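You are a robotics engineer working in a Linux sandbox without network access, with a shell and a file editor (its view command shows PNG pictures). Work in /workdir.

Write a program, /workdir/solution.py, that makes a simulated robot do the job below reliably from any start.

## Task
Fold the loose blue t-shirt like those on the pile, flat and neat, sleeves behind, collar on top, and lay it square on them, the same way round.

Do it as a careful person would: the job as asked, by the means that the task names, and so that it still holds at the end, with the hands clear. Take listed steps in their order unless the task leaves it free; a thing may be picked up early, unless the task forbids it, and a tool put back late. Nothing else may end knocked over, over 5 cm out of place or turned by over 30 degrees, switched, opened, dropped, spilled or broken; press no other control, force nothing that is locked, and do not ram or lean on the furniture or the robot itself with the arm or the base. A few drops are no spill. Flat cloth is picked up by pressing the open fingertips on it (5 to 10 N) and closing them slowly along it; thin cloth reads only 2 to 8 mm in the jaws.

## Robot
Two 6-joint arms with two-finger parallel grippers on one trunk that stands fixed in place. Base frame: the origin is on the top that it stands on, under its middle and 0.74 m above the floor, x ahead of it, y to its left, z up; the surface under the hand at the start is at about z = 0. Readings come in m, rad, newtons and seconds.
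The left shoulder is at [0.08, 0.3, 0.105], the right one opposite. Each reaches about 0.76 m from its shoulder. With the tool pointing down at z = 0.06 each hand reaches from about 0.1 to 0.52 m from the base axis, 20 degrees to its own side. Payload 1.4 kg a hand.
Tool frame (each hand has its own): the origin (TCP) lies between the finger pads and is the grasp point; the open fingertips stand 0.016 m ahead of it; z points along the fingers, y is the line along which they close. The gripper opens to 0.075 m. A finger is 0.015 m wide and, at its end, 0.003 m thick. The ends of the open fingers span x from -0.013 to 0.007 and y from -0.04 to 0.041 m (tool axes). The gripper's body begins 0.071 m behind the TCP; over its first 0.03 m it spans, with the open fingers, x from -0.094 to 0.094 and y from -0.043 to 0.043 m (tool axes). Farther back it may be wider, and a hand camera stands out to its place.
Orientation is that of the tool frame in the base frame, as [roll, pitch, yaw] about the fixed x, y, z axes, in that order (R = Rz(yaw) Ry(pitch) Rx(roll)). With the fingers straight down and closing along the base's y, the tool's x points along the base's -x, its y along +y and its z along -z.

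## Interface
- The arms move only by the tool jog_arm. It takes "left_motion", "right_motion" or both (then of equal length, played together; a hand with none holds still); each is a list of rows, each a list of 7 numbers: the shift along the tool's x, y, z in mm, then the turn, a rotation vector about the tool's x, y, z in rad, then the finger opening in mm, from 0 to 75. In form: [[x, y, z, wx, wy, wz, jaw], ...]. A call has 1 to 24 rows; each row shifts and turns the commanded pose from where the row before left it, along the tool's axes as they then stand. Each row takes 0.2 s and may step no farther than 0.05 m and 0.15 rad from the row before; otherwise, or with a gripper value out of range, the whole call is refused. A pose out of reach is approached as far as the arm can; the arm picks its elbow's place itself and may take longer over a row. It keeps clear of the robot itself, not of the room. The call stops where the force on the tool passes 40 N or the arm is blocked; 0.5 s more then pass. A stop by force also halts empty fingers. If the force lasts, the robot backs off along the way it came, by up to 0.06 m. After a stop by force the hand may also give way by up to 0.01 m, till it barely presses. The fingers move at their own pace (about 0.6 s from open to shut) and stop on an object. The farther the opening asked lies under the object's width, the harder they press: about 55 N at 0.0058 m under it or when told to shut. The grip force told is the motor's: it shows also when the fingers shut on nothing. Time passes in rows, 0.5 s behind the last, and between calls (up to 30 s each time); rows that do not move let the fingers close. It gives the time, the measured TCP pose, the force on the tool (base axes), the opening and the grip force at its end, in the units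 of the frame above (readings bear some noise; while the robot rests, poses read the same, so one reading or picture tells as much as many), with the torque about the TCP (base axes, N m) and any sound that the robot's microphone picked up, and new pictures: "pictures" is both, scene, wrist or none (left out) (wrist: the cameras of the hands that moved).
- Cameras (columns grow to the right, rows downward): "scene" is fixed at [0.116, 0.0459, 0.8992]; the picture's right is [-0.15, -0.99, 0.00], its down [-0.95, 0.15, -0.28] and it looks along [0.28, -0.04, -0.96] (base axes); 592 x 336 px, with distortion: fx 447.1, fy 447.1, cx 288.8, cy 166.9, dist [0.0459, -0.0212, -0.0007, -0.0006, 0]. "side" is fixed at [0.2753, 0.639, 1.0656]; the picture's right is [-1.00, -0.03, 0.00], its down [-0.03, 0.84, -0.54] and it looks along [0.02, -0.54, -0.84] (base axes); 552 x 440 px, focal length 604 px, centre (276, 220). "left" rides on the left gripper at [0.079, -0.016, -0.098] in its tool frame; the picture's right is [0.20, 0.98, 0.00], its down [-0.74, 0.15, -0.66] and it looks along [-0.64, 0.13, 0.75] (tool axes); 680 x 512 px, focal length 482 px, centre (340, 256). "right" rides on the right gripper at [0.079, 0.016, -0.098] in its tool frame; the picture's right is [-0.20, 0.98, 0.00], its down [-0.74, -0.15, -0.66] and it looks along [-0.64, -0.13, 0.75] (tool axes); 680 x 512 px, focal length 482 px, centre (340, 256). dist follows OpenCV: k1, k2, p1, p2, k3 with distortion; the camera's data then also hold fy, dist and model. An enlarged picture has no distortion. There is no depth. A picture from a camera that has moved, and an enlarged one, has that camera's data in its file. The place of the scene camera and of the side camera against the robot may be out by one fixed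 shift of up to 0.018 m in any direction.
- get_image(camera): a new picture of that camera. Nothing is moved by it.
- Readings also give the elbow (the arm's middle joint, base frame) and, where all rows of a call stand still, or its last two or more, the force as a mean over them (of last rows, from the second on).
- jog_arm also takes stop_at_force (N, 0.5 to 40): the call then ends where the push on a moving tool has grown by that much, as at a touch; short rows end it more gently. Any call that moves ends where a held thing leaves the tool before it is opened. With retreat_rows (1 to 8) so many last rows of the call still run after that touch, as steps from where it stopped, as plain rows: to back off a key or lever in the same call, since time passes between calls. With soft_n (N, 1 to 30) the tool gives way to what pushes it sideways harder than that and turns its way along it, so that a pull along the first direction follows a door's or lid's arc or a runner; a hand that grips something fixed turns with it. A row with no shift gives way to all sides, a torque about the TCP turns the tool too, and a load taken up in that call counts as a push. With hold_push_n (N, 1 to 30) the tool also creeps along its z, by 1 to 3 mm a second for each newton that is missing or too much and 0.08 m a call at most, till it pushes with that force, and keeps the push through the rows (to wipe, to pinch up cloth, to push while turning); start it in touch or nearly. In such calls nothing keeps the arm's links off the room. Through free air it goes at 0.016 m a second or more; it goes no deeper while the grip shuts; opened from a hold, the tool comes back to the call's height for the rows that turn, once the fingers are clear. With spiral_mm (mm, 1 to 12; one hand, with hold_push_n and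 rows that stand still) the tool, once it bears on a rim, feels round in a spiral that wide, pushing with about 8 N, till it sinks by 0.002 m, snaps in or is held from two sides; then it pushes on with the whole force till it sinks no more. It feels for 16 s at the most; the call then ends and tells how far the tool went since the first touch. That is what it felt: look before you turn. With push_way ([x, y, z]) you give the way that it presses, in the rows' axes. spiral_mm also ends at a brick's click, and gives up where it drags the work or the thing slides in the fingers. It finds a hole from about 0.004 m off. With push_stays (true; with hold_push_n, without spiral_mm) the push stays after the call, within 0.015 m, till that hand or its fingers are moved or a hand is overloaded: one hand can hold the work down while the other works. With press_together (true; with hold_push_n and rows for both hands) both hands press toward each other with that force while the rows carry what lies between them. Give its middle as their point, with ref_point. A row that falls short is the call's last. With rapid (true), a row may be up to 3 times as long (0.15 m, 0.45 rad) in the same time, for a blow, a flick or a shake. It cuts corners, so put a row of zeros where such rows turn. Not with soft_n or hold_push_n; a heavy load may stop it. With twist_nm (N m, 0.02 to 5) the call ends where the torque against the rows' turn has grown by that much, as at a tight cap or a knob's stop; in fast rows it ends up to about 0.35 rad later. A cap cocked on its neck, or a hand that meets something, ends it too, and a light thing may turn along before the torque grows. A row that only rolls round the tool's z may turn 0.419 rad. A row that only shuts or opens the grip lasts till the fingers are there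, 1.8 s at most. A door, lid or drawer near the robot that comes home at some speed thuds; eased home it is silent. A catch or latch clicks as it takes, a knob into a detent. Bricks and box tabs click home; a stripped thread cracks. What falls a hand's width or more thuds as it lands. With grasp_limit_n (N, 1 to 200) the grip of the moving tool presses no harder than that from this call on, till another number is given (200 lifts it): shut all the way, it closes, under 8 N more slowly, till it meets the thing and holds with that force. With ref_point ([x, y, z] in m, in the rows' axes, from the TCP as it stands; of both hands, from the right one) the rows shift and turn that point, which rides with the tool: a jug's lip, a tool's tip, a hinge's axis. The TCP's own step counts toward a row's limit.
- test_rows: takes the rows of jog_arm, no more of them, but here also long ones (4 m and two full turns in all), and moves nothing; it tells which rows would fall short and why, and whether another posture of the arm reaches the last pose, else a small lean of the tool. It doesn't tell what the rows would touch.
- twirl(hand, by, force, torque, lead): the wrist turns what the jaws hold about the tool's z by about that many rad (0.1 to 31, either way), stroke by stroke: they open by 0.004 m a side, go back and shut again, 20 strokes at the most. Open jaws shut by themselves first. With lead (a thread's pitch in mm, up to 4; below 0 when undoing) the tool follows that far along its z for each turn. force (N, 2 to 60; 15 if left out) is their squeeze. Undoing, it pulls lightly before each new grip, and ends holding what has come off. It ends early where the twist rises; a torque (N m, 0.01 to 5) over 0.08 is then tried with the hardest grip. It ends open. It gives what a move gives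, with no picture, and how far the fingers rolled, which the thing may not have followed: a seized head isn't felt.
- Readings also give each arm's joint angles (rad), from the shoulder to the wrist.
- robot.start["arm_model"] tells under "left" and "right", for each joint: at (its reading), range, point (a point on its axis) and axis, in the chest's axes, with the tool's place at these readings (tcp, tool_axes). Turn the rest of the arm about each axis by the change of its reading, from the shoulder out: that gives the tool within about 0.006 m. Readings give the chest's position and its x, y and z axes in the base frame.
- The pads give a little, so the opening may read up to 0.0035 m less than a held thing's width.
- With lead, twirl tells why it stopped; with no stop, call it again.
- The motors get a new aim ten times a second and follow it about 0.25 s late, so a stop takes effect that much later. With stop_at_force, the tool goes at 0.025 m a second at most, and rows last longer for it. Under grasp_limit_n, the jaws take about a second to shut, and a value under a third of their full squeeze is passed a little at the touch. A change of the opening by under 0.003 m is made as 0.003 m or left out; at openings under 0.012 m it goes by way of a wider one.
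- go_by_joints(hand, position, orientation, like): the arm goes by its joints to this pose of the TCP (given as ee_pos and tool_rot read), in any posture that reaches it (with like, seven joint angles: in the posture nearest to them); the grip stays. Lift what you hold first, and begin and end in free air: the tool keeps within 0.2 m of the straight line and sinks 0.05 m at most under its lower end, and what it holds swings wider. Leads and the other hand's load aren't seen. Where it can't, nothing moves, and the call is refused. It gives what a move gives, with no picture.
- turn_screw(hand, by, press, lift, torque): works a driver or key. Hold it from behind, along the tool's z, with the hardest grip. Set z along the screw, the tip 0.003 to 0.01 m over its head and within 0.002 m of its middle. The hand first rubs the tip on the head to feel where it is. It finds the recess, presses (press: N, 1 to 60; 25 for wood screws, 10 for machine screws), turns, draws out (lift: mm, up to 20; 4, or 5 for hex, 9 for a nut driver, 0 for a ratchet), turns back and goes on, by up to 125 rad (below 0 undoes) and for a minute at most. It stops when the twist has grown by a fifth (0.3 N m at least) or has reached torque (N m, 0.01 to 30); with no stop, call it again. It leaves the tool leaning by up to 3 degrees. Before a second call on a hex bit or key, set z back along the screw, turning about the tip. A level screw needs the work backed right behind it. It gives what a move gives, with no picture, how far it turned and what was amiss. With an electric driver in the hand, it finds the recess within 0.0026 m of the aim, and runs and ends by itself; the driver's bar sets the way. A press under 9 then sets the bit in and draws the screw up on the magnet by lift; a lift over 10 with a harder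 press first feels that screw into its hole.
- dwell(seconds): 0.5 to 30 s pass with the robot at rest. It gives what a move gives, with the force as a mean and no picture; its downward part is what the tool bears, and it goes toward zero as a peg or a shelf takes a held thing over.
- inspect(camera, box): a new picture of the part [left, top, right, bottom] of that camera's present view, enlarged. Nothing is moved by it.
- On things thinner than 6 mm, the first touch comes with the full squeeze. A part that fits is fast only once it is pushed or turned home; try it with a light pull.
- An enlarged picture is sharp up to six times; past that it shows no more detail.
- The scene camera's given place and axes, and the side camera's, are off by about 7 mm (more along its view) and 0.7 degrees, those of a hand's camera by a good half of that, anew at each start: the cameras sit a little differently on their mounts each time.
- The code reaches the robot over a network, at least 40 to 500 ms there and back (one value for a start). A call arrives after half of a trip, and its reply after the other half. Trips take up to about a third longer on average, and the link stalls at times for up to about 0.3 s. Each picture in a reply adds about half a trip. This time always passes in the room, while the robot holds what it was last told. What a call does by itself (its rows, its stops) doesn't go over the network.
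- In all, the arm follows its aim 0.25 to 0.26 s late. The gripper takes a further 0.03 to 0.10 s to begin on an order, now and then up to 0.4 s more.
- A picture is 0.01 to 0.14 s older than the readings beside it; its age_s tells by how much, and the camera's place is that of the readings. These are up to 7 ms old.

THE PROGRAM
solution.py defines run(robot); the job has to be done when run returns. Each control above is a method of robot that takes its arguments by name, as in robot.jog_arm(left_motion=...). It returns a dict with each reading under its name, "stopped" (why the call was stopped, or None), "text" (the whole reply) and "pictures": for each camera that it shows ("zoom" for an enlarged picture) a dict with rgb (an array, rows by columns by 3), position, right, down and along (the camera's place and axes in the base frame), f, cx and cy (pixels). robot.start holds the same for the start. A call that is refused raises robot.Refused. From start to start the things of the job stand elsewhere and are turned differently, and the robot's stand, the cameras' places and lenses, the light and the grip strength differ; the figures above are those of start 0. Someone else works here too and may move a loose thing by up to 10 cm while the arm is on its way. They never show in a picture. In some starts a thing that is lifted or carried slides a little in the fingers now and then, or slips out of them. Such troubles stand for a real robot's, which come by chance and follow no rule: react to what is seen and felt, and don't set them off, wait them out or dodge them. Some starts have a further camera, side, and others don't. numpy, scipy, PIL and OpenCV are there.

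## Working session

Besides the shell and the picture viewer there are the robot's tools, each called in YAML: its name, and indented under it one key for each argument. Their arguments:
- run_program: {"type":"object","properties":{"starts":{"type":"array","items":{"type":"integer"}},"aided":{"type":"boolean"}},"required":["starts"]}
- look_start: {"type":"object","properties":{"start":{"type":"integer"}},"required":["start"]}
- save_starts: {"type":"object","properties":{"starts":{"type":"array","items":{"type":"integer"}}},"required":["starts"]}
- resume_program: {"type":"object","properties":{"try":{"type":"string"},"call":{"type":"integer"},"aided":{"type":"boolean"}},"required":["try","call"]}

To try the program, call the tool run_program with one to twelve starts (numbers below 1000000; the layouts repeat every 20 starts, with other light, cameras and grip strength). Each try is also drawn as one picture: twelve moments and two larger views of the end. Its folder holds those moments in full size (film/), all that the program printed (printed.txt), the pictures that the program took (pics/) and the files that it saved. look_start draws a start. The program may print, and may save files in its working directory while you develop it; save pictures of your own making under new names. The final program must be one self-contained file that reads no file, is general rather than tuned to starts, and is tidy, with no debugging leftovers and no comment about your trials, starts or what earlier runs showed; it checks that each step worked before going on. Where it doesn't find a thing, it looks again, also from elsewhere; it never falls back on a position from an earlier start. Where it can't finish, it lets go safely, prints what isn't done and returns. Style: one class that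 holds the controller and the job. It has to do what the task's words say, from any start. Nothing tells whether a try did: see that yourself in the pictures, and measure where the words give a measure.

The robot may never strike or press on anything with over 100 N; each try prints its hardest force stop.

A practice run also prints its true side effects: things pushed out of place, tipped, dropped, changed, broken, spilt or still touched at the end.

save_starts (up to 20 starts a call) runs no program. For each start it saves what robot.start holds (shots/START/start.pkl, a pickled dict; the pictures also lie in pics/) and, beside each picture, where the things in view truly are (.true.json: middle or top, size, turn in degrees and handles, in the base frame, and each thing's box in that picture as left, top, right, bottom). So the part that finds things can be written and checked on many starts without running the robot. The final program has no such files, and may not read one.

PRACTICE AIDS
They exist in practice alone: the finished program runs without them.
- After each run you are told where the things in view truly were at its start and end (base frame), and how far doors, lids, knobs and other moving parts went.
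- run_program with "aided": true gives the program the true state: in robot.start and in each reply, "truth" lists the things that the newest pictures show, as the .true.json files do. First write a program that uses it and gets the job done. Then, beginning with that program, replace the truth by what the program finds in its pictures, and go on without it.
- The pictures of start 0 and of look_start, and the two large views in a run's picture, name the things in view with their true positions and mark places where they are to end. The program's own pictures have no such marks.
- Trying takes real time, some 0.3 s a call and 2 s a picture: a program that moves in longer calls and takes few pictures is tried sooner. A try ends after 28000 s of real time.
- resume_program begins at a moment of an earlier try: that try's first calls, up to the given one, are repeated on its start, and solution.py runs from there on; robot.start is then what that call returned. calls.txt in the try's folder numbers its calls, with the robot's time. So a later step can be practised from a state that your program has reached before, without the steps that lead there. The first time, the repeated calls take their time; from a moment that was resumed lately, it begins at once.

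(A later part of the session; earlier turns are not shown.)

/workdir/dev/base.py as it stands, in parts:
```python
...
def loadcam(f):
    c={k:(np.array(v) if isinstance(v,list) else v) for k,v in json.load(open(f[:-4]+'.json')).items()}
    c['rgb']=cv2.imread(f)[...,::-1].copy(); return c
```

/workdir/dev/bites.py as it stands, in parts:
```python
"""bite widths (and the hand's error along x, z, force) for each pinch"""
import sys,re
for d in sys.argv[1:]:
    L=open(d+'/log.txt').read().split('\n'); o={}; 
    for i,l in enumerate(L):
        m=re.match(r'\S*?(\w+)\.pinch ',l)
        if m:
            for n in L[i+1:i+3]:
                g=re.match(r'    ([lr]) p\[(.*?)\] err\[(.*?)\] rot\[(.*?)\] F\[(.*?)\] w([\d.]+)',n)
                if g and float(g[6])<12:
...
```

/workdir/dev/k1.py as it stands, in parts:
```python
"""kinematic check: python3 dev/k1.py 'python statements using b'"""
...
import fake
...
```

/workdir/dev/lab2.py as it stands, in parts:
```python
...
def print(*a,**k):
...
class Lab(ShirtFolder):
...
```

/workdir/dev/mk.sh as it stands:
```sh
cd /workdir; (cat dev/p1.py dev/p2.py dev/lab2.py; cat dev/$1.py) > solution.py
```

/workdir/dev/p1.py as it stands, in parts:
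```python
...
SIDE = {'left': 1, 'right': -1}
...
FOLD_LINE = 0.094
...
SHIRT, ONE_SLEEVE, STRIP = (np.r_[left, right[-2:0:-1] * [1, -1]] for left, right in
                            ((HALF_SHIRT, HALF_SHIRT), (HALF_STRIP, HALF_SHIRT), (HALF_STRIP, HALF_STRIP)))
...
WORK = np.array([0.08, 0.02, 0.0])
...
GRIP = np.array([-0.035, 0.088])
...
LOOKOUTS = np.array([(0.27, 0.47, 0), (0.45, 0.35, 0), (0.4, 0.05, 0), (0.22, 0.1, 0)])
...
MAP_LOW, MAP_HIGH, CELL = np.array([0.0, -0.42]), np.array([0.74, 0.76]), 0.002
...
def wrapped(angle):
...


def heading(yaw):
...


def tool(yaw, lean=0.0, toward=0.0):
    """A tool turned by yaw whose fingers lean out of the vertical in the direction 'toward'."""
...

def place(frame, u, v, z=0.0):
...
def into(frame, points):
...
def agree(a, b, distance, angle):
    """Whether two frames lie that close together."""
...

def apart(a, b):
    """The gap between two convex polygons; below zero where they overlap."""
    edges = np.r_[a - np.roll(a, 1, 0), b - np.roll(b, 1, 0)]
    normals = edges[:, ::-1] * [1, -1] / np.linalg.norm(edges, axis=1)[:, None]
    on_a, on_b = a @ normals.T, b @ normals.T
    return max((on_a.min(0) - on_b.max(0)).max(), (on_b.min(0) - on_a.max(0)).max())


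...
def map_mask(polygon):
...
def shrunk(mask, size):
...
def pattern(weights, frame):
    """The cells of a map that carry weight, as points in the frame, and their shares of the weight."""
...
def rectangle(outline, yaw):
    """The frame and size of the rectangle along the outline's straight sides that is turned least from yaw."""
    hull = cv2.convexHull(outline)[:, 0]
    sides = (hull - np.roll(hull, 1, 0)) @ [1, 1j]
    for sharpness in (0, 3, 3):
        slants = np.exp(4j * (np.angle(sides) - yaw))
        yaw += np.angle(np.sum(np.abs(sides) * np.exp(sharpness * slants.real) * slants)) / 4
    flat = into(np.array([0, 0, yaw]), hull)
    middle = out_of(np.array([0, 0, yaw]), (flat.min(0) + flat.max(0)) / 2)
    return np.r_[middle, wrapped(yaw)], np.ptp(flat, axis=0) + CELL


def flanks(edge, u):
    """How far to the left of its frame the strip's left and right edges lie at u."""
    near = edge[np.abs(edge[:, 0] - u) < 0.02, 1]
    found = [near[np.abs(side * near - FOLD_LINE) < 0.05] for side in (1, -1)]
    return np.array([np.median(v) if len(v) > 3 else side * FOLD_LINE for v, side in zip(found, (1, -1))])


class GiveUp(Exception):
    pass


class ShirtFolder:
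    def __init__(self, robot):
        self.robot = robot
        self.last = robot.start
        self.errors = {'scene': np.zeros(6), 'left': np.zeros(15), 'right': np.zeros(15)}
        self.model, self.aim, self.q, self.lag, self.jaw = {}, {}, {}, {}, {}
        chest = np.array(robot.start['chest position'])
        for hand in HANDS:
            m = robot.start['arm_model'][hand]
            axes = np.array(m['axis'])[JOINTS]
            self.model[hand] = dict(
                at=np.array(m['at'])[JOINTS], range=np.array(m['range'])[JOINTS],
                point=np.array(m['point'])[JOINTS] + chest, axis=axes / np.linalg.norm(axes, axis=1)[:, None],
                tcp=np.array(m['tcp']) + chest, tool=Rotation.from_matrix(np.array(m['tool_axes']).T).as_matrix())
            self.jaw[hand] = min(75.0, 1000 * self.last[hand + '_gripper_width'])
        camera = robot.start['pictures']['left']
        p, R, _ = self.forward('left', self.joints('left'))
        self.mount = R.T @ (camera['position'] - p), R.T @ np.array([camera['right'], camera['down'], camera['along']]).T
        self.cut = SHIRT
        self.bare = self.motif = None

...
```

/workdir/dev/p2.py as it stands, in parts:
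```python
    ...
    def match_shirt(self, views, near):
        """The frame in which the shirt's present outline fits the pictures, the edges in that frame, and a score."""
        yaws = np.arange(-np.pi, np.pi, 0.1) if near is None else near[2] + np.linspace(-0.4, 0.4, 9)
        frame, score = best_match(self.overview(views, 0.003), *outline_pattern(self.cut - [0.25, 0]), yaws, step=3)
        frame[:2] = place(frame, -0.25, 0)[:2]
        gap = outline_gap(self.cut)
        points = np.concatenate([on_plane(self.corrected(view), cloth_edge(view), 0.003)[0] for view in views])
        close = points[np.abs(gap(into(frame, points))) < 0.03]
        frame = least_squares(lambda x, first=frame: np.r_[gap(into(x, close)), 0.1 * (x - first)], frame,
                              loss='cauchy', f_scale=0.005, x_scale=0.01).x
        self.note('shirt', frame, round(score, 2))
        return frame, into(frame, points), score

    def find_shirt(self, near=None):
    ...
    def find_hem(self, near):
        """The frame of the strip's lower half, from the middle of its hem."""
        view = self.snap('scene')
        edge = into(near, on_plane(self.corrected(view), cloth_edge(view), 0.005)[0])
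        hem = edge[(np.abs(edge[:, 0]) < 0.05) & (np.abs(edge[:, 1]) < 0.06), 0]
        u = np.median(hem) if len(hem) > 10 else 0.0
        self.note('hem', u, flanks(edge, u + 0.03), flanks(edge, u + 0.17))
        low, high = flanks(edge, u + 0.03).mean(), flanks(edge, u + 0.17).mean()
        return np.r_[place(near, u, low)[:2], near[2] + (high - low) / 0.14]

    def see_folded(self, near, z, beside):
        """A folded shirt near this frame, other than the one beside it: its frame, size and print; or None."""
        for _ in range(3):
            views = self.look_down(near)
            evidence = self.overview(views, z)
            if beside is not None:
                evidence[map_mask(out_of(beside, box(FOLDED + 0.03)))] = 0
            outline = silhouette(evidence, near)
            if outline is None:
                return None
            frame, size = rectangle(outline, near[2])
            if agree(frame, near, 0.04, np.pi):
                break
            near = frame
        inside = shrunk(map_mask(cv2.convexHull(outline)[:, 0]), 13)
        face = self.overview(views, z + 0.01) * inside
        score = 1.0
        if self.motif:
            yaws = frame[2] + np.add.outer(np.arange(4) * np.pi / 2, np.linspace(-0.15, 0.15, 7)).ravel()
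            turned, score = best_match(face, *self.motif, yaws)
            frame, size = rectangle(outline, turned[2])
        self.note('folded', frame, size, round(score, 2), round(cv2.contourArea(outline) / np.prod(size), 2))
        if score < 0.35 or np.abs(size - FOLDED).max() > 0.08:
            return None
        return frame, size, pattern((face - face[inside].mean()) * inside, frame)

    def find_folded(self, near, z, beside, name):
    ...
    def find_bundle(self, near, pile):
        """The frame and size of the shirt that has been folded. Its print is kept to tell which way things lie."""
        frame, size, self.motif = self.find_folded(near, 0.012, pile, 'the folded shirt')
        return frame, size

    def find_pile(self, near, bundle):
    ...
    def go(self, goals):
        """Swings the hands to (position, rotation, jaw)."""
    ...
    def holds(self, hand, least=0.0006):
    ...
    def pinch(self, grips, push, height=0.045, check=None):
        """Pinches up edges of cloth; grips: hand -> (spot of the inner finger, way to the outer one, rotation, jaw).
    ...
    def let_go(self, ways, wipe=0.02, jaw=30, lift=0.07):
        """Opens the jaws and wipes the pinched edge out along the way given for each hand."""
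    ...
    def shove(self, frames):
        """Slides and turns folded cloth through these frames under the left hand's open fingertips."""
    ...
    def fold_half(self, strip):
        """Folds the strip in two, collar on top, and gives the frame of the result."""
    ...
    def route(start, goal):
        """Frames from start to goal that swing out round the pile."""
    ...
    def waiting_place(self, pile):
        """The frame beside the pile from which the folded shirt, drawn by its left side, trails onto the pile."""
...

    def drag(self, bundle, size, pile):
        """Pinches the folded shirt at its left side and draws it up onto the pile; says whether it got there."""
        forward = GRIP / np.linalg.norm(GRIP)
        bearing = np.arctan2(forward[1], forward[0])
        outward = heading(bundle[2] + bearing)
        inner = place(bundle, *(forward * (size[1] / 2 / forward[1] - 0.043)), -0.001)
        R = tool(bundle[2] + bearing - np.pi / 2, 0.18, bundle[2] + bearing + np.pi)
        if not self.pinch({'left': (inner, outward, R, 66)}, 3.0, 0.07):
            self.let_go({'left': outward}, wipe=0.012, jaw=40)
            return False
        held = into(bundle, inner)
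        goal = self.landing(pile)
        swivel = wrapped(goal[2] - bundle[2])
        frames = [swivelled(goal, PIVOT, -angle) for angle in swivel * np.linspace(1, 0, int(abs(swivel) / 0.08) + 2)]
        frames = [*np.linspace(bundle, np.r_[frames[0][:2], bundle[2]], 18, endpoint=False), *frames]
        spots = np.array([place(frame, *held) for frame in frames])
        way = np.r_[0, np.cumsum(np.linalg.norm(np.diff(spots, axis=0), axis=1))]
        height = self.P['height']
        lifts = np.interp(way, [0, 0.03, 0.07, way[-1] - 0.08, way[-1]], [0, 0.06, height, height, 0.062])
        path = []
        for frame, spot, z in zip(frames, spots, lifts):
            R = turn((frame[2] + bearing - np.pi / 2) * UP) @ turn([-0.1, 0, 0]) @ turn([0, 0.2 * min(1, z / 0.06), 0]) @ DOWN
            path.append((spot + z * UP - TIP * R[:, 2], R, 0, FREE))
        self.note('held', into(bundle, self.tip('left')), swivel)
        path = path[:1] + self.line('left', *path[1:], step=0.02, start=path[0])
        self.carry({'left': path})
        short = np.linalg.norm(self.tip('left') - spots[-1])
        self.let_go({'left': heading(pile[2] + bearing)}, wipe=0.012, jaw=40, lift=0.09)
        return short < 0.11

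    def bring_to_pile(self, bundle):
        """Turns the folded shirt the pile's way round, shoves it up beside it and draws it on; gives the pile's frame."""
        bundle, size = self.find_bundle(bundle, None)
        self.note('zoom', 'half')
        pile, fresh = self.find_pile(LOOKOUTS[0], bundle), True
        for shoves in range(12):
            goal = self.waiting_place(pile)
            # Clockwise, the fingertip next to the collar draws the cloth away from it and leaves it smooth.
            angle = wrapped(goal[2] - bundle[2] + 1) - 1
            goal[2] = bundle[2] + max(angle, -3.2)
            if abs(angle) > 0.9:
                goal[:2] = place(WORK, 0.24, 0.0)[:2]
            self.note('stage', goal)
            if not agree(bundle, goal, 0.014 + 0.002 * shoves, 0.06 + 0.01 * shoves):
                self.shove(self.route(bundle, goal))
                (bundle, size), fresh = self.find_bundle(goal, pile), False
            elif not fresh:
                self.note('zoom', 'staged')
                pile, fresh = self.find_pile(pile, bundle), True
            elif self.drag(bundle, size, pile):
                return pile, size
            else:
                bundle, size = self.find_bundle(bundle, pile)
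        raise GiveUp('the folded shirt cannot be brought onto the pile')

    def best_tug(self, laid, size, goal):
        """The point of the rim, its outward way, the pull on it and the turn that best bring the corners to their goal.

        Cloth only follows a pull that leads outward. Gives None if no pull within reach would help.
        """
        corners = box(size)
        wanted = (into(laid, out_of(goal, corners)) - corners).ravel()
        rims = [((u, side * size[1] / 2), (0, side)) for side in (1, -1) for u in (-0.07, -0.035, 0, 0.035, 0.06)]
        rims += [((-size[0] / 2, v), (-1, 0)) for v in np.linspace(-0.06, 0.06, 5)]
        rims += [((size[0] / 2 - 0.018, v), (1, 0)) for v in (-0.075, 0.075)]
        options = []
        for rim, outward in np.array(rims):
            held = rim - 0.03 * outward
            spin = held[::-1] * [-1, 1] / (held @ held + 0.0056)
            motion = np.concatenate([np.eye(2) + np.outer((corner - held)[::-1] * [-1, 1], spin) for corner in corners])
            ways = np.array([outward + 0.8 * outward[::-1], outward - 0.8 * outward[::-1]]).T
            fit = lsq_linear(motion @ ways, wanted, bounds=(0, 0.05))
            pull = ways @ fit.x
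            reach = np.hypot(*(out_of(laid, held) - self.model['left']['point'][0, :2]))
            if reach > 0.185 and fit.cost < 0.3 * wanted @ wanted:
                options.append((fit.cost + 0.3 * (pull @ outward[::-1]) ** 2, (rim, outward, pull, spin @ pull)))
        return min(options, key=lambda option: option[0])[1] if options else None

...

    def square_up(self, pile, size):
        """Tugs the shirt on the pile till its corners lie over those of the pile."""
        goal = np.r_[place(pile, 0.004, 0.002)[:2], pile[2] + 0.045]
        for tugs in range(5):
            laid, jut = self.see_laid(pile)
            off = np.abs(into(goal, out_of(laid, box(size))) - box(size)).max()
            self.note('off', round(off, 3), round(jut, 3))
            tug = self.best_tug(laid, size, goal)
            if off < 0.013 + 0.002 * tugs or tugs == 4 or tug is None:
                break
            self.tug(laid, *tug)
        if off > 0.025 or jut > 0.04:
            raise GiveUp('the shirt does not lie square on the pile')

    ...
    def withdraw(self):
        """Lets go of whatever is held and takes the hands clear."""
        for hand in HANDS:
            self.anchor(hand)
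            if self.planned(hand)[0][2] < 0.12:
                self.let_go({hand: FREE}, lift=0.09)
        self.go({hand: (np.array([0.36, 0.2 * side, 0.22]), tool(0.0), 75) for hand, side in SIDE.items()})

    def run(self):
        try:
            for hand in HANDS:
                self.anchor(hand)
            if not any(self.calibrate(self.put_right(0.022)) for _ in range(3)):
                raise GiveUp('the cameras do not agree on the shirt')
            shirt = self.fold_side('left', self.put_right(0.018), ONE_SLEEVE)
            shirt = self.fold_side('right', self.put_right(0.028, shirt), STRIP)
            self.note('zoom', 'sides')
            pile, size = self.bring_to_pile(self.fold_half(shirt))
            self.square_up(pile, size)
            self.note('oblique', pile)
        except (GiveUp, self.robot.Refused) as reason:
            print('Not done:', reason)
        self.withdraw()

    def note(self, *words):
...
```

```bash
cd /workdir; cp dev/p1.py dev/p1_v24.py; cp dev/p2.py dev/p2_v24.py
python3 - <<'E'
import re
p=open('dev/p1.py').read()
old=p[p.index("def flanks(edge, u):"):p.index("class GiveUp")]
new='''def flanks(edge, u):
    """How far to the left of its frame the strip's left and right edges lie at u."""
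    near = edge[np.abs(edge[:, 0] - u) < 0.02, 1]
    found = [near[np.abs(side * near - FOLD_LINE) < 0.06] for side in (1, -1)]
    return np.array([np.median(v) if len(v) > 3 else side * FOLD_LINE for v, side in zip(found, (1, -1))])


def centred(frame, edge, low, high):
    """The frame set on the line that runs midway between the strip's flanks at u = low and u = high."""
    slope, v = np.polyfit([low, high], [flanks(edge, low).mean(), flanks(edge, high).mean()], 1)
    return np.r_[place(frame, 0, v)[:2], frame[2] + slope]


'''
p=p.replace(old,new)
open('dev/p1.py','w').write(p)

p=open('dev/p2.py').read()
p=p.replace('''                              loss='cauchy', f_scale=0.005, x_scale=0.01).x
''','''                              loss='cauchy', f_scale=0.005, x_scale=0.01).x
        if self.cut is STRIP:
            frame = centred(frame, into(frame, points), 0.09, 0.39)
''')
p=p.replace('''        low, high = flanks(edge, u + 0.03).mean(), flanks(edge, u + 0.17).mean()
        return np.r_[place(near, u, low)[:2], near[2] + (high - low) / 0.14]
''','''        return centred(np.r_[place(near, u, 0)[:2], near[2]], edge - [u, 0], 0.03, 0.17)
''')
p=p.replace('''its frame, size and print; or None."""''','''its frame, outline in it and print; or None."""''')
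p=p.replace('''        inside = shrunk(map_mask(cv2.convexHull(outline)[:, 0]), 13)
''','''        hull = cv2.convexHull(outline)[:, 0]
        inside = shrunk(map_mask(hull), 13)
''')
p=p.replace('''        return frame, size, pattern((face''','''        return frame, into(frame, hull), pattern((face''')
p=p.replace('''        """The frame and size of the shirt that has been folded. Its print is kept to tell which way things lie."""
        frame, size, self.motif = self.find_folded(near, 0.012, pile, 'the folded shirt')
        return frame, size
''','''        """The frame of the shirt that has been folded. Its outline is kept, and its print, to tell which way things lie."""
        frame, self.outline, self.motif = self.find_folded(near, 0.012, pile, 'the folded shirt')
        return frame
''')
old=p[p.index("    def drag(self"):p.index("        held = into(bundle, inner)")]
new='''    def drag(self, bundle, pile, attempt):
        """Pinches all layers of the folded shirt at its left side and draws it onto the pile; says whether it got there."""
        forward = GRIP / np.linalg.norm(GRIP)
        bearing = np.arctan2(forward[1], forward[0])
        outward = heading(bundle[2] + bearing)
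        rim = max(r for r in np.arange(0, 0.15, 0.001) if encloses(self.outline, r * forward)) + CELL
        deeper = min(0.0045 * attempt, 0.009)
        inner = place(bundle, *(forward * (rim - 0.041 - deeper)), -0.001)
        R = tool(bundle[2] + bearing - np.pi / 2, 0.18, bundle[2] + bearing + np.pi)
        self.note('rim', rim, np.ptp(self.outline, axis=0)[1] / 2 / forward[1])
        if not (self.pinch({'left': (inner, outward, R, 66 + 1000 * deeper)}, 3.0, 0.07) and
                self.holds('left', 0.0047 - 0.001 * attempt)):
            self.let_go({'left': outward}, wipe=0.012, jaw=40)
            return False
'''
p=p.replace(old,new)
old=p[p.index("        bundle, size = self.find_bundle(bundle, None)"):p.index("    def best_tug")]
new='''        bundle = self.find_bundle(bundle, None)
        self.note('zoom', 'half')
        pile, fresh, drags = self.find_pile(LOOKOUTS[0], bundle), True, 0
        for shoves in range(12):
            goal = self.waiting_place(pile)
            # Clockwise, the fingertip next to the collar draws the cloth away from it and leaves it smooth.
            angle = wrapped(goal[2] - bundle[2] + 1) - 1
            goal[2] = bundle[2] + max(angle, -3.2)
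            if abs(angle) > 0.9:
                goal[:2] = place(WORK, 0.24, 0.0)[:2]
            self.note('stage', goal)
            if not agree(bundle, goal, 0.014 + 0.002 * shoves, 0.06 + 0.01 * shoves):
                self.shove(self.route(bundle, goal))
                bundle, fresh = self.find_bundle(goal, pile), False
            elif not fresh:
                self.note('zoom', 'staged')
                pile, fresh = self.find_pile(pile, bundle), True
            elif self.drag(bundle, pile, drags):
                return pile
            else:
                bundle, drags = self.find_bundle(bundle, pile), drags + 1
        raise GiveUp('the folded shirt cannot be brought onto the pile')

'''
p=p.replace(old,new)
p=p.replace('''    def square_up(self, pile, size):
        """Tugs the shirt on the pile till its corners lie over those of the pile."""
''','''    def square_up(self, pile):
        """Tugs the shirt on the pile till its corners lie over those of the pile."""
        size = np.ptp(self.outline, axis=0) + CELL
''')
p=p.replace('''            pile, size = self.bring_to_pile(self.fold_half(shirt))
            self.square_up(pile, size)
''','''            pile = self.bring_to_pile(self.fold_half(shirt))
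            self.square_up(pile)
''')
p=p.replace('''        self.go({hand: (np.array([0.36, 0.2 * side, 0.22]), tool(0.0), 75) for hand, side in SIDE.items()})
''','''        self.go({'left': (np.array([0.3, 0.03, 0.2]), tool(-0.6), 75), 'right': (np.array([0.3, -0.3, 0.18]), tool(0.0), 75)})
''')
open('dev/p2.py','w').write(p)
p=open('dev/p1.py').read()
p=p.replace('''def apart(a, b):''','''def encloses(polygon, point):
    return cv2.pointPolygonTest(polygon.astype(np.float32), tuple(map(float, point)), False) >= 0


def apart(a, b):''')
p=p.replace("self.bare = self.motif = None","self.bare = self.outline = self.motif = None")
open('dev/p1.py','w').write(p)
E
cat > dev/e25.py <<'E'
def trial(robot):
    b=Lab(robot); b.P=dict(b.P,height=0.13)
    b.run()
E
sh dev/mk.sh e25; Q= python3 dev/k1.py "
b.go({'left':(np.array([0.273,0.427,0.251]),tool(0.3,0.3,0.3),75)}); b.park('right'); b.withdraw()"; cat dev/base.py | head -60; cat dev/reg.py | head -40
```

```text
go.<genexpr>                 n7 ik0 pair510 body96 tab197 xmax533 ymin232 rot [0]
go.<genexpr>                 n3 ik0 pair489 body77 tab188 xmax517 ymin-349 rot [0]
go.<genexpr>                 n12 ik0 pair211 body79 tab217 xmax455 ymin-345 rot [0, 0]
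import time, json
import numpy as np, cv2
from scipy.spatial.transform import Rotation as Rot

def rpy(r): return Rot.from_euler('xyz', r).as_matrix()
def Rz(a): return Rot.from_euler('z', a).as_matrix()
DOWN = np.diag([-1.0, 1.0, -1.0])
def tool(yaw, lean=0.0, lean_dir=0.0):
    """tool pointing down, yawed; leaned so the fingers point toward lean_dir"""
    ax = np.array([np.sin(lean_dir), -np.cos(lean_dir), 0.0])
    return Rot.from_rotvec(ax*lean).as_matrix() @ Rz(yaw) @ DOWN

class Kin:
    def __init__(s, m, chest):
        keep=[0,1,3,4,5,6]
        s.at=np.array(m['at'])[keep]; s.rng=np.array(m['range'])[keep]
        s.pt=np.array(m['point'])[keep]+chest; s.ax=np.array(m['axis'])[keep]
        s.ax/=np.linalg.norm(s.ax,axis=1)[:,None]
        s.tcp=np.array(m['tcp'])+chest; s.R=np.array(m['tool_axes']).T
    def fk(s,q,full=False):
        R=np.eye(3); t=np.zeros(3); P=[];A=[]
        for i in range(6):
            p=R@s.pt[i]+t; a=R@s.ax[i]; P.append(p);A.append(a)
            Q=cv2.Rodrigues(a*(q[i]-s.at[i]))[0]
            R=Q@R; t=Q@(t-p)+p
        p=R@s.tcp+t; T=R@s.R
        return (p,T,np.array(P),np.array(A)) if full else (p,T)
    def ik(s,p,T,q0=None,margin=0.03,it=60):
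        q=np.array(s.at if q0 is None else q0,float)
        for k in range(it):
            c,C,P,A=s.fk(q,True)
            e=np.r_[p-c,0.2*cv2.Rodrigues(T@C.T)[0].ravel()]
            if np.linalg.norm(e)<2e-4: break
            J=np.r_[np.cross(A,c-P).T,0.2*A.T]
            d=J.T@np.linalg.solve(J@J.T+1e-4*np.eye(6),e)
            d*=min(1,0.4/max(1e-9,np.abs(d).max()))
            q=np.clip(q+d,s.rng[:,0]+margin,s.rng[:,1]-margin)
        return q,np.linalg.norm(e)

def project(cam,P):
    P=np.asarray(P,float); d=P-cam['position']
    z=d@cam['along']; x=d@cam['right']/z; y=d@cam['down']/z
    if 'dist' in cam:
        k1,k2,p1,p2,k3=cam['dist']; r2=np.minimum(x*x+y*y,1.5); g=1+k1*r2+k2*r2*r2+k3*r2**3
        x,y=x*g+2*p1*x*y+p2*(r2+2*x*x), y*g+p1*(r2+2*y*y)+2*p2*x*y
    uv=np.stack([cam['cx']+cam['f']*x,cam['cy']+cam.get('fy',cam['f'])*y],-1)
    uv[z<0.01]=-1e4
    return uv
def topview(cam,x0,x1,y0,y1,z=0.0,res=0.001,img=None):
    xs=np.arange(x1,x0,-res); ys=np.arange(y1,y0,-res)
    X,Y=np.meshgrid(xs,ys,indexing='ij')
    uv=project(cam,np.stack([X,Y,np.full_like(X,z)],-1)).astype(np.float32)-0.5
    return cv2.remap(cam['rgb'] if img is None else img,uv[...,0],uv[...,1],cv2.INTER_LINEAR)
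def loadcam(f):
    c={k:(np.array(v) if isinstance(v,list) else v) for k,v in json.load(open(f[:-4]+'.json')).items()}
    c['rgb']=cv2.imread(f)[...,::-1].copy(); return c
import sys,re,ast,numpy as np
np.set_printoptions(precision=2,suppress=True,linewidth=200)
P=np.load('/workdir/dev/piles.npy'); A=[]
num=lambda s:[float(x) for x in re.findall(r'-?\d+\.?\d*(?:e-?\d+)?',s)]
for d in sys.argv[1:]:
    k=int(re.sub('.*start','',d))%20; L=open(d+'/log.txt').read().split('\n'); x,y,a=P[k]
    I=[i for i,l in enumerate(L) if l.startswith('laid {')]
    if not I: continue
    src=open(d+'/solution.py').read(); off=num(re.search(r'offset=\((.*?)\)',src)[1]); i=I[0]
    R=np.array([[np.cos(a),-np.sin(a)],[np.sin(a),np.cos(a)]]); f=lambda p:(np.array(p)[...,:2]-[x,y])@R*1000
    h=[j for j,l in enumerate(L[:i]) if l.startswith('held')][-1]; held=num(L[h]); bite=float(L[h-1].split(' w')[-1])
    F=[num(l) for l in L[:h] if l.startswith('folded ')]; pe=F[-1]; be=[q for q in F if np.hypot(q[0]-x,q[1]-y)>0.1][-1]
    s=ast.literal_eval([l for l in L[:h] if l.startswith('staged {')][-1][7:]); t=ast.literal_eval(L[i][5:])
    def pose(t,f):
        c=f(t['corners']); n=f(t['neck']); top=c[c[:,0]>0].mean(0); low=c[c[:,0]<0].mean(0)
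        return (low[0]-8+n[0]+12)/2,(c[:,1].min()+c[:,1].max())/2,1000*(top[1]-low[1])/(top[0]-low[0])
    tu,tv,rot=pose(t,f); Rb=np.array([[np.cos(be[2]),-np.sin(be[2])],[np.sin(be[2]),np.cos(be[2])]]); bu,bv,br=pose(s,lambda p:(np.array(p)[...,:2]-be[:2])@Rb*1000)
    p=ast.literal_eval(L[i+1][6:]); p=max(p,key=lambda x:x[0][2]); mv=f(p[0])
    row=[tu-1000*off[0],tv-1000*off[1],rot,1000*held[0],1000*held[1],held[2],bite,1000*be[4],1000*be[3],a,*f(pe[:2]),bu,bv,br,mv[1]]; A.append(row)
A=np.array(A); names='u v rot heldu heldv swivel bite width length psi peu pev bu bv brot moved'.split()
print(len(A),dict(zip(names,zip(A.mean(0).round(1),A.std(0).round(1)))).__repr__().replace('np.float64',''))
C=np.corrcoef(A.T)
for j in (0,1,2,15): print(names[j],' '.join('%s %.2f(%.1f)'%(n,C[j,i],C[j,i]*A[:,j].std()/A[:,i].std()) for i,n in enumerate(names) if i!=j and abs(C[j,i])>0.3))
np.save('/workdir/dev/reg.npy',A)
import itertools
for j in range(3):
    best=[]
    for n in (1,2,3):
        r=[]
        for c in itertools.combinations(range(3,10),n):
            X=np.c_[np.ones(len(A)),A[:,c]-A[:,c].mean(0)]; H=X@np.linalg.pinv(X); e=(A[:,j]-H@A[:,j])/(1-np.diag(H)); r.append((e.std().round(1),[names[i] for i in c],(np.linalg.pinv(X)@A[:,j]).round(2)))
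        print(names[j],min(r,key=lambda x:x[0]))
```

```bash
cd /workdir; sed -i 's/rim = max(r for r in np.arange(0, 0.15, 0.001) if encloses(self.outline, r \* forward)) + CELL/rim = CELL + 0.001 * sum(encloses(self.outline, r * forward) for r in np.arange(0.001, 0.15, 0.001))/' dev/p2.py; sh dev/mk.sh e25
cat > dev/t_strip.py <<'E'
import sys,glob,ast,os; sys.path.insert(0,'/workdir/dev')
from base import loadcam
exec(open('/workdir/dev/p1.py').read()+open('/workdir/dev/p2.py').read())
np.set_printoptions(precision=3,suppress=True)
b=ShirtFolder.__new__(ShirtFolder); b.errors={'scene':np.zeros(6)}; b.cut=STRIP; E=[]
for d in sys.argv[1:]:
    fs=sorted(glob.glob(d+'/[0-9]*.png')); i=[k for k,f in enumerate(fs) if 'sides' in f][0]
    t=ast.literal_eval([l for l in open(d+'/log.txt') if l.startswith('sides {')][0][6:]); c=np.array(t['corners'])[:,:2]; c=c[np.argsort(c[:,0])]
    lo,hi=c[:2].mean(0),c[2:].mean(0); T=np.r_[lo,np.arctan2(*(hi-lo)[::-1])]
    o=[]
    for f in (fs[i-1],fs[i+1]):
        fr,e,s=b.match_shirt([dict(loadcam(f),name='scene')],T+[0.01,0.01,0.03]); o.append(np.r_[into(T,fr),fr[2]-T[2],s]); E.append(o[-1])
    print(d[-3:],*o)
print(np.mean(E,0),np.std(E,0))
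E
python3 dev/t_strip.py runs/029_* runs/027_*
```

```text
200 [-0.011 -0.004  0.01   0.904] [-0.011 -0.004  0.01   0.903]
202 [ 0.     0.005 -0.002  0.841] [ 0.     0.005 -0.002  0.841]
204 [-0.008 -0.003  0.004  0.816] [-0.008 -0.003  0.005  0.816]
205 [-0.011 -0.008  0.016  0.893] [-0.011 -0.008  0.016  0.893]
206 [-0.007 -0.002  0.001  0.72 ] [-0.007 -0.002  0.002  0.72 ]
209 [-0.022 -0.002  0.014  0.847] [-0.022 -0.002  0.014  0.847]
210 [-0.01  -0.004  0.004  0.856] [-0.01  -0.004  0.005  0.856]
213 [-0.01   0.002  0.002  0.818] [-0.01   0.002  0.002  0.819]
214 [-0.002  0.    -0.003  0.898] [-0.002  0.    -0.003  0.898]
215 [-0.01  -0.003  0.014  0.884] [-0.01  -0.003  0.014  0.884]
216 [-0.013 -0.008  0.018  0.882] [-0.013 -0.008  0.018  0.882]
219 [-0.011 -0.001  0.     0.826] [-0.011 -0.001  0.     0.826]
160 [-0.008  0.002  0.006  0.912] [-0.008  0.002  0.006  0.912]
161 [-0.013 -0.005 -0.002  0.857] [-0.013 -0.005 -0.002  0.857]
163 [-0.    -0.003  0.005  0.905] [-0.    -0.003  0.005  0.905]
164 [-0.007 -0.001 -0.003  0.805] [-0.007 -0.001 -0.003  0.805]
166 [-0.003  0.005 -0.008  0.847] [-0.003  0.005 -0.009  0.847]
167 [-0.007 -0.009  0.02   0.907] [-0.007 -0.009  0.02   0.907]
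170 [-0.016 -0.008  0.016  0.861] [-0.016 -0.008  0.016  0.861]
171 [-0.002 -0.001 -0.005  0.892] [-0.002 -0.001 -0.005  0.892]
172 [-0.009 -0.002 -0.003  0.846] [-0.009 -0.002 -0.003  0.846]
174 [-0.006 -0.007  0.012  0.878] [-0.005 -0.007  0.012  0.878]
178 [-0.005 -0.006  0.005  0.845] [-0.005 -0.006  0.005  0.845]
179 [-0.012  0.002  0.001  0.812] [-0.012  0.002  0.002  0.812]
[-0.008 -0.002  0.005  0.856] [0.005 0.004 0.008 0.043]
```

run_program:
  starts: [220,221,222,223,224,225,226,227,228,229,230,231]

```text
start 220: the program ran to its end; ended at 287 s after 142 calls; force stops 0; side effects: none; picture: runs/030_start220/film.png
truly, at the start (base frame, m): blue t-shirt middle [0.364, 0.051, 0.002], its own corners (two of the hem, then the upper outer ends) [[0.141, -0.126, 0.002], [0.125, 0.207, 0.002], [0.467, 0.309, 0.003], [0.491, -0.195, 0.003]], the middle of its top edge [0.567, 0.061, 0.002], 100% lying open; folded blue t-shirt middle [0.236, 0.496, 0.031], turned -62.0 degrees; folded blue t-shirt middle [0.239, 0.484, 0.01], turned -64.0 degrees
truly, at the end (base frame, m): blue t-shirt middle [0.229, 0.491, 0.055], its own corners (two of the hem, then the upper outer ends) [[0.295, 0.549, 0.048], [0.341, 0.466, 0.047], [0.239, 0.543, 0.064], [0.251, 0.492, 0.046]], the middle of its top edge [0.314, 0.547, 0.05], 27% lying open

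start 221: the program ran to its end; ended at 279 s after 128 calls; force stops 0; side effects: none; picture: runs/030_start221/film.png
truly, at the start (base frame, m): blue t-shirt middle [0.369, -0.043, 0.002], its own corners (two of the hem, then the upper outer ends) [[0.165, -0.242, 0.002], [0.115, 0.087, 0.002], [0.445, 0.224, 0.003], [0.52, -0.275, 0.003]], the middle of its top edge [0.57, -0.013, 0.002], 100% lying open; folded blue t-shirt middle [0.235, 0.492, 0.031], turned -84.0 degrees; folded blue t-shirt middle [0.237, 0.488, 0.01], turned -87.0 degrees
truly, at the end (base frame, m): blue t-shirt middle [0.231, 0.499, 0.055], its own corners (two of the hem, then the upper outer ends) [[0.312, 0.568, 0.048], [0.324, 0.436, 0.047], [0.25, 0.525, 0.058], [0.248, 0.52, 0.046]], the middle of its top edge [0.33, 0.515, 0.049], 26% lying open

start 222: the program ran to its end; ended at 278 s after 129 calls; force stops 0; side effects: none; picture: runs/030_start222/film.png
truly, at the start (base frame, m): blue t-shirt middle [0.317, 0.018, 0.002], its own corners (two of the hem, then the upper outer ends) [[0.046, -0.072, 0.002], [0.145, 0.246, 0.002], [0.502, 0.225, 0.003], [0.351, -0.257, 0.003]], the middle of its top edge [0.51, -0.042, 0.002], 100% lying open; folded blue t-shirt middle [0.255, 0.529, 0.031], turned -62.0 degrees; folded blue t-shirt middle [0.257, 0.517, 0.01], turned -65.0 degrees
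truly, at the end (base frame, m): blue t-shirt middle [0.253, 0.527, 0.055], its own corners (two of the hem, then the upper outer ends) [[0.286, 0.624, 0.047], [0.365, 0.513, 0.047], [0.272, 0.574, 0.051], [0.284, 0.532, 0.046]], the middle of its top edge [0.339, 0.587, 0.046], 27% lying open

start 223: the program ran to its end; ended at 311 s after 152 calls; force stops 0; side effects: none; picture: runs/030_start223/film.png
truly, at the start (base frame, m): blue t-shirt middle [0.305, 0.012, 0.002], its own corners (two of the hem, then the upper outer ends) [[0.124, -0.209, 0.002], [0.038, 0.112, 0.002], [0.35, 0.285, 0.003], [0.481, -0.202, 0.003]], the middle of its top edge [0.501, 0.064, 0.002], 100% lying open; folded blue t-shirt middle [0.277, 0.518, 0.031], turned -85.0 degrees; folded blue t-shirt middle [0.279, 0.513, 0.01], turned -87.0 degrees
truly, at the end (base frame, m): blue t-shirt middle [0.272, 0.522, 0.055], its own corners (two of the hem, then the upper outer ends) [[0.352, 0.594, 0.048], [0.365, 0.459, 0.047], [0.315, 0.555, 0.047], [0.263, 0.567, 0.057]], the middle of its top edge [0.38, 0.526, 0.046], 27% lying open

start 224: the program ran to its end; ended at 384 s after 154 calls; force stops 0; side effects: none; picture: runs/030_start224/film.png
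truly, at the start (base frame, m): blue t-shirt middle [0.329, -0.058, 0.002], its own corners (two of the hem, then the upper outer ends) [[0.153, -0.283, 0.002], [0.06, 0.037, 0.002], [0.369, 0.216, 0.003], [0.509, -0.269, 0.003]], the middle of its top edge [0.524, -0.002, 0.002], 100% lying open; folded blue t-shirt middle [0.317, 0.372, 0.031], turned -115.0 degrees; folded blue t-shirt middle [0.31, 0.37, 0.01], turned -118.0 degrees
truly, at the end (base frame, m): blue t-shirt middle [0.312, 0.38, 0.055], its own corners (two of the hem, then the upper outer ends) [[0.419, 0.396, 0.048], [0.354, 0.271, 0.048], [0.36, 0.389, 0.047], [0.322, 0.44, 0.052]], the middle of its top edge [0.414, 0.343, 0.043], 27% lying open; folded blue t-shirt middle [0.317, 0.372, 0.031], turned -115.0 degrees; folded blue t-shirt middle [0.31, 0.37, 0.01], turned -118.0 degrees

start 225: the program ran to its end; ended at 299 s after 130 calls; force stops 0; side effects: none; picture: runs/030_start225/film.png
truly, at the start (base frame, m): blue t-shirt middle [0.44, 0.081, 0.002], its own corners (two of the hem, then the upper outer ends) [[0.233, -0.115, 0.002], [0.188, 0.215, 0.002], [0.52, 0.346, 0.003], [0.588, -0.154, 0.003]], the middle of its top edge [0.641, 0.108, 0.002], 100% lying open; folded blue t-shirt middle [0.241, 0.469, 0.031], turned -74.0 degrees; folded blue t-shirt middle [0.243, 0.466, 0.01], turned -77.0 degrees
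truly, at the end (base frame, m): blue t-shirt middle [0.227, 0.461, 0.055], its own corners (two of the hem, then the upper outer ends) [[0.302, 0.539, 0.048], [0.327, 0.404, 0.047], [0.248, 0.436, 0.047], [0.239, 0.471, 0.047]], the middle of its top edge [0.322, 0.506, 0.043], 27% lying open

start 226: the program ran to its end; ended at 275 s after 136 calls; force stops 0; side effects: none; picture: runs/030_start226/film.png
truly, at the start (base frame, m): blue t-shirt middle [0.337, -0.035, 0.002], its own corners (two of the hem, then the upper outer ends) [[0.08, -0.158, 0.002], [0.139, 0.17, 0.002], [0.495, 0.193, 0.003], [0.405, -0.304, 0.003]], the middle of its top edge [0.537, -0.071, 0.002], 100% lying open; folded blue t-shirt middle [0.297, 0.416, 0.031], turned -104.0 degrees; folded blue t-shirt middle [0.293, 0.407, 0.01], turned -107.0 degrees
truly, at the end (base frame, m): blue t-shirt middle [0.291, 0.423, 0.056], its own corners (two of the hem, then the upper outer ends) [[0.388, 0.468, 0.047], [0.351, 0.326, 0.047], [0.305, 0.388, 0.046], [0.338, 0.443, 0.047]], the middle of its top edge [0.396, 0.398, 0.043], 26% lying open; folded blue t-shirt middle [0.297, 0.418, 0.031], turned -104.0 degrees; folded blue t-shirt middle [0.293, 0.407, 0.01], turned -107.0 degrees

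start 227: the program ran to its end; ended at 304 s after 147 calls; force stops 0; side effects: none; picture: runs/030_start227/film.png
truly, at the start (base frame, m): blue t-shirt middle [0.378, 0.01, 0.002], its own corners (two of the hem, then the upper outer ends) [[0.202, -0.215, 0.002], [0.109, 0.105, 0.002], [0.418, 0.284, 0.003], [0.558, -0.201, 0.003]], the middle of its top edge [0.573, 0.066, 0.002], 100% lying open; folded blue t-shirt middle [0.24, 0.534, 0.031], turned -61.0 degrees; folded blue t-shirt middle [0.242, 0.523, 0.01], turned -64.0 degrees
truly, at the end (base frame, m): blue t-shirt middle [0.234, 0.53, 0.055], its own corners (two of the hem, then the upper outer ends) [[0.306, 0.594, 0.057], [0.343, 0.511, 0.049], [0.244, 0.55, 0.053], [0.269, 0.513, 0.05]], the middle of its top edge [0.318, 0.591, 0.055], 27% lying open

start 228: the program ran to its end; ended at 282 s after 131 calls; force stops 0; side effects: none; picture: runs/030_start228/film.png
truly, at the start (base frame, m): blue t-shirt middle [0.414, 0.0, 0.002], its own corners (two of the hem, then the upper outer ends) [[0.208, -0.198, 0.002], [0.161, 0.132, 0.002], [0.492, 0.266, 0.003], [0.563, -0.234, 0.003]], the middle of its top edge [0.615, 0.028, 0.002], 100% lying open; folded blue t-shirt middle [0.241, 0.47, 0.031], turned -96.0 degrees; folded blue t-shirt middle [0.239, 0.457, 0.01], turned -99.0 degrees
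truly, at the end (base frame, m): blue t-shirt middle [0.235, 0.47, 0.055], its own corners (two of the hem, then the upper outer ends) [[0.329, 0.502, 0.048], [0.31, 0.387, 0.046], [0.282, 0.492, 0.061], [0.24, 0.484, 0.047]], the middle of its top edge [0.341, 0.471, 0.044], 27% lying open

start 229: the program ran to its end; ended at 278 s after 128 calls; force stops 0; side effects: none; picture: runs/030_start229/film.png
truly, at the start (base frame, m): blue t-shirt middle [0.356, -0.066, 0.002], its own corners (two of the hem, then the upper outer ends) [[0.113, -0.216, 0.002], [0.137, 0.116, 0.002], [0.488, 0.177, 0.003], [0.453, -0.326, 0.003]], the middle of its top edge [0.558, -0.081, 0.002], 100% lying open; folded blue t-shirt middle [0.313, 0.448, 0.031], turned -87.0 degrees; folded blue t-shirt middle [0.313, 0.441, 0.01], turned -90.0 degrees
truly, at the end (base frame, m): blue t-shirt middle [0.302, 0.446, 0.055], its own corners (two of the hem, then the upper outer ends) [[0.39, 0.523, 0.048], [0.388, 0.373, 0.047], [0.347, 0.482, 0.047], [0.312, 0.451, 0.046]], the middle of its top edge [0.411, 0.455, 0.043], 27% lying open

start 230: the program ran to its end; ended at 323 s after 133 calls; force stops 0; side effects: none; picture: runs/030_start230/film.png
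truly, at the start (base frame, m): blue t-shirt middle [0.496, 0.056, 0.002], its own corners (two of the hem, then the upper outer ends) [[0.292, -0.144, 0.002], [0.242, 0.186, 0.002], [0.57, 0.321, 0.002], [0.648, -0.176, 0.003]], the middle of its top edge [0.697, 0.087, 0.002], 100% lying open; folded blue t-shirt middle [0.27, 0.468, 0.031], turned -122.0 degrees; folded blue t-shirt middle [0.263, 0.466, 0.01], turned -125.0 degrees
truly, at the end (base frame, m): blue t-shirt middle [0.263, 0.47, 0.056], its own corners (two of the hem, then the upper outer ends) [[0.358, 0.479, 0.047], [0.29, 0.365, 0.047], [0.295, 0.459, 0.046], [0.287, 0.476, 0.046]], the middle of its top edge [0.357, 0.42, 0.043], 27% lying open

start 231: the program ran to its end; ended at 479 s after 185 calls; force stops 0; side effects: none; picture: runs/030_start231/film.png
truly, at the start (base frame, m): blue t-shirt middle [0.413, 0.043, 0.002], its own corners (two of the hem, then the upper outer ends) [[0.189, -0.133, 0.002], [0.175, 0.199, 0.002], [0.517, 0.3, 0.003], [0.539, -0.204, 0.003]], the middle of its top edge [0.616, 0.052, 0.002], 100% lying open; folded blue t-shirt middle [0.28, 0.39, 0.031], turned -75.0 degrees; folded blue t-shirt middle [0.282, 0.387, 0.01], turned -77.0 degrees
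truly, at the end (base frame, m): blue t-shirt middle [0.269, 0.398, 0.055], its own corners (two of the hem, then the upper outer ends) [[0.337, 0.48, 0.049], [0.36, 0.341, 0.047], [0.315, 0.39, 0.046], [0.292, 0.393, 0.046]], the middle of its top edge [0.365, 0.441, 0.043], 28% lying open; folded blue t-shirt middle [0.28, 0.39, 0.031], turned -75.0 degrees; folded blue t-shirt middle [0.282, 0.387, 0.01], turned -77.0 degrees
```

```bash
cd /workdir; grep -H "STOP\|Not done\|^off\|^rim\|^tug \[\|strayed [1-9]" runs/030_*/log.txt | cut -c1-200 | sed 's/runs.030_start//; s/.log.txt//'; python3 dev/bites.py runs/030_*; python3 dev/last.py /tmp/a.png 4 runs/030_*; python3 - <<'E'
import cv2,glob,numpy as np
im=cv2.imread(sorted(glob.glob('runs/030_start224/film/*'))[-1]); print(im.shape, cv2.imread('runs/030_start224/film.png').shape)
E
cp runs/030_start224/film.png /tmp/b.png
```

```text
220:rim 0.101 0.10201728884063885
220:off 0.003 0.006
221:rim 0.10400000000000001 0.10415460684133208
221:off 0.008 0.008
222:rim 0.10400000000000001 0.10517517389897887
222:off 0.011 0.009
223:rim 0.108 0.1076808289182064
223:off 0.016 0.014
223:tug [-0.111 -0.03 ] [-1.  0.] [-0.012  0.005] -0.05626594693663177
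223:off 0.004 0.008
224:rim 0.10400000000000001 0.10291786412869373
224:off 0.013 0.013
224:tug [0.06  0.097] [0. 1.] [-0.     0.012] 0.054901936575560875
224:off 0.006 0.006
225:rim 0.10300000000000001 0.10207554097673074
225:off 0.008 0.01
226:rim 0.10600000000000001 0.10595256647439905
226:off 0.018 0.014
226:tug [-0.112 -0.03 ] [-1.  0.] [-0.012  0.009] -0.0855481052459663
226:off 0.006 0.009
227:rim 0.10500000000000001 0.10582337959588538
227:off 0.024 0.028
227:tug [ 0.06  -0.099] [ 0. -1.] [-0.004 -0.02 ] -0.10653807174597572
227:off 0.009 0.014
228:rim 0.10200000000000001 0.10364079711936619
228:off 0.002 0.007
229:rim 0.10400000000000001 0.10611194975149983
229:off 0.006 0.009
230:rim 0.10400000000000001 0.10314423229899593
230:off 0.006 0.006
231:rim 0.107 0.10579112145424753
231:off 0.019 0.011
231:tug [0.095 0.075] [1. 0.] [0.013 0.007] -0.034869015321045894
231:off 0.013 0.022
030 220 lay_flap_l 2.2 | lay_flap_r 2.2 | take_shoulders_l 3.5 | take_shoulders_r 2.2 | drag_l 6.1
030 221 lay_flap_l 1.9 | lay_flap_r 1.9 | take_shoulders_l 4.1 | take_shoulders_r 2.7 | drag_l 7.3
030 222 lay_flap_l 2.5 | lay_flap_r 2.5 | take_shoulders_l 5.6 | take_shoulders_r 3.4 | drag_l 6.8
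030 223 lay_flap_l 2.0 | lay_flap_r 2.3 | take_shoulders_l 2.7 | take_shoulders_r 2.3 | drag_l 7.0 | tug_l 6.6
030 224 lay_flap_l 1.9 | lay_flap_r 2.2 | take_shoulders_l 4.0 | take_shoulders_r 2.2 | drag_l 6.2 | tug_l 4.7
030 225 lay_flap_l 1.9 | lay_flap_r 2.7 | take_shoulders_l 3.4 | take_shoulders_r 2.6 | drag_l 6.7
030 226 lay_flap_l 2.0 | lay_flap_r 2.0 | take_shoulders_l 3.6 | take_shoulders_r 4.0 | drag_l 8.8 | tug_l 7.2
030 227 lay_flap_l 2.7 | lay_flap_r 2.0 | take_shoulders_l 4.3 | take_shoulders_r 2.7 | drag_l 7.4 | tug_l 8.2
030 228 lay_flap_l 2.8 | lay_flap_r 2.2 | take_shoulders_l 2.8 | take_shoulders_r 2.4 | drag_l 6.6
030 229 lay_flap_l 2.0 | lay_flap_r 2.6 | take_shoulders_l 6.4 | take_shoulders_r 2.4 | drag_l 7.2
030 230 lay_flap_l 1.8 | lay_flap_r 2.2 | take_shoulders_l 3.3 | take_shoulders_r 3.1 | drag_l 6.4
030 231 lay_flap_l 1.7 | lay_flap_r 2.0 | take_shoulders_l 4.0 | take_shoulders_r 2.3 | drag_l 5.3 | tug_l 7.9
(400, 640, 3) (1000, 1280, 3)
```

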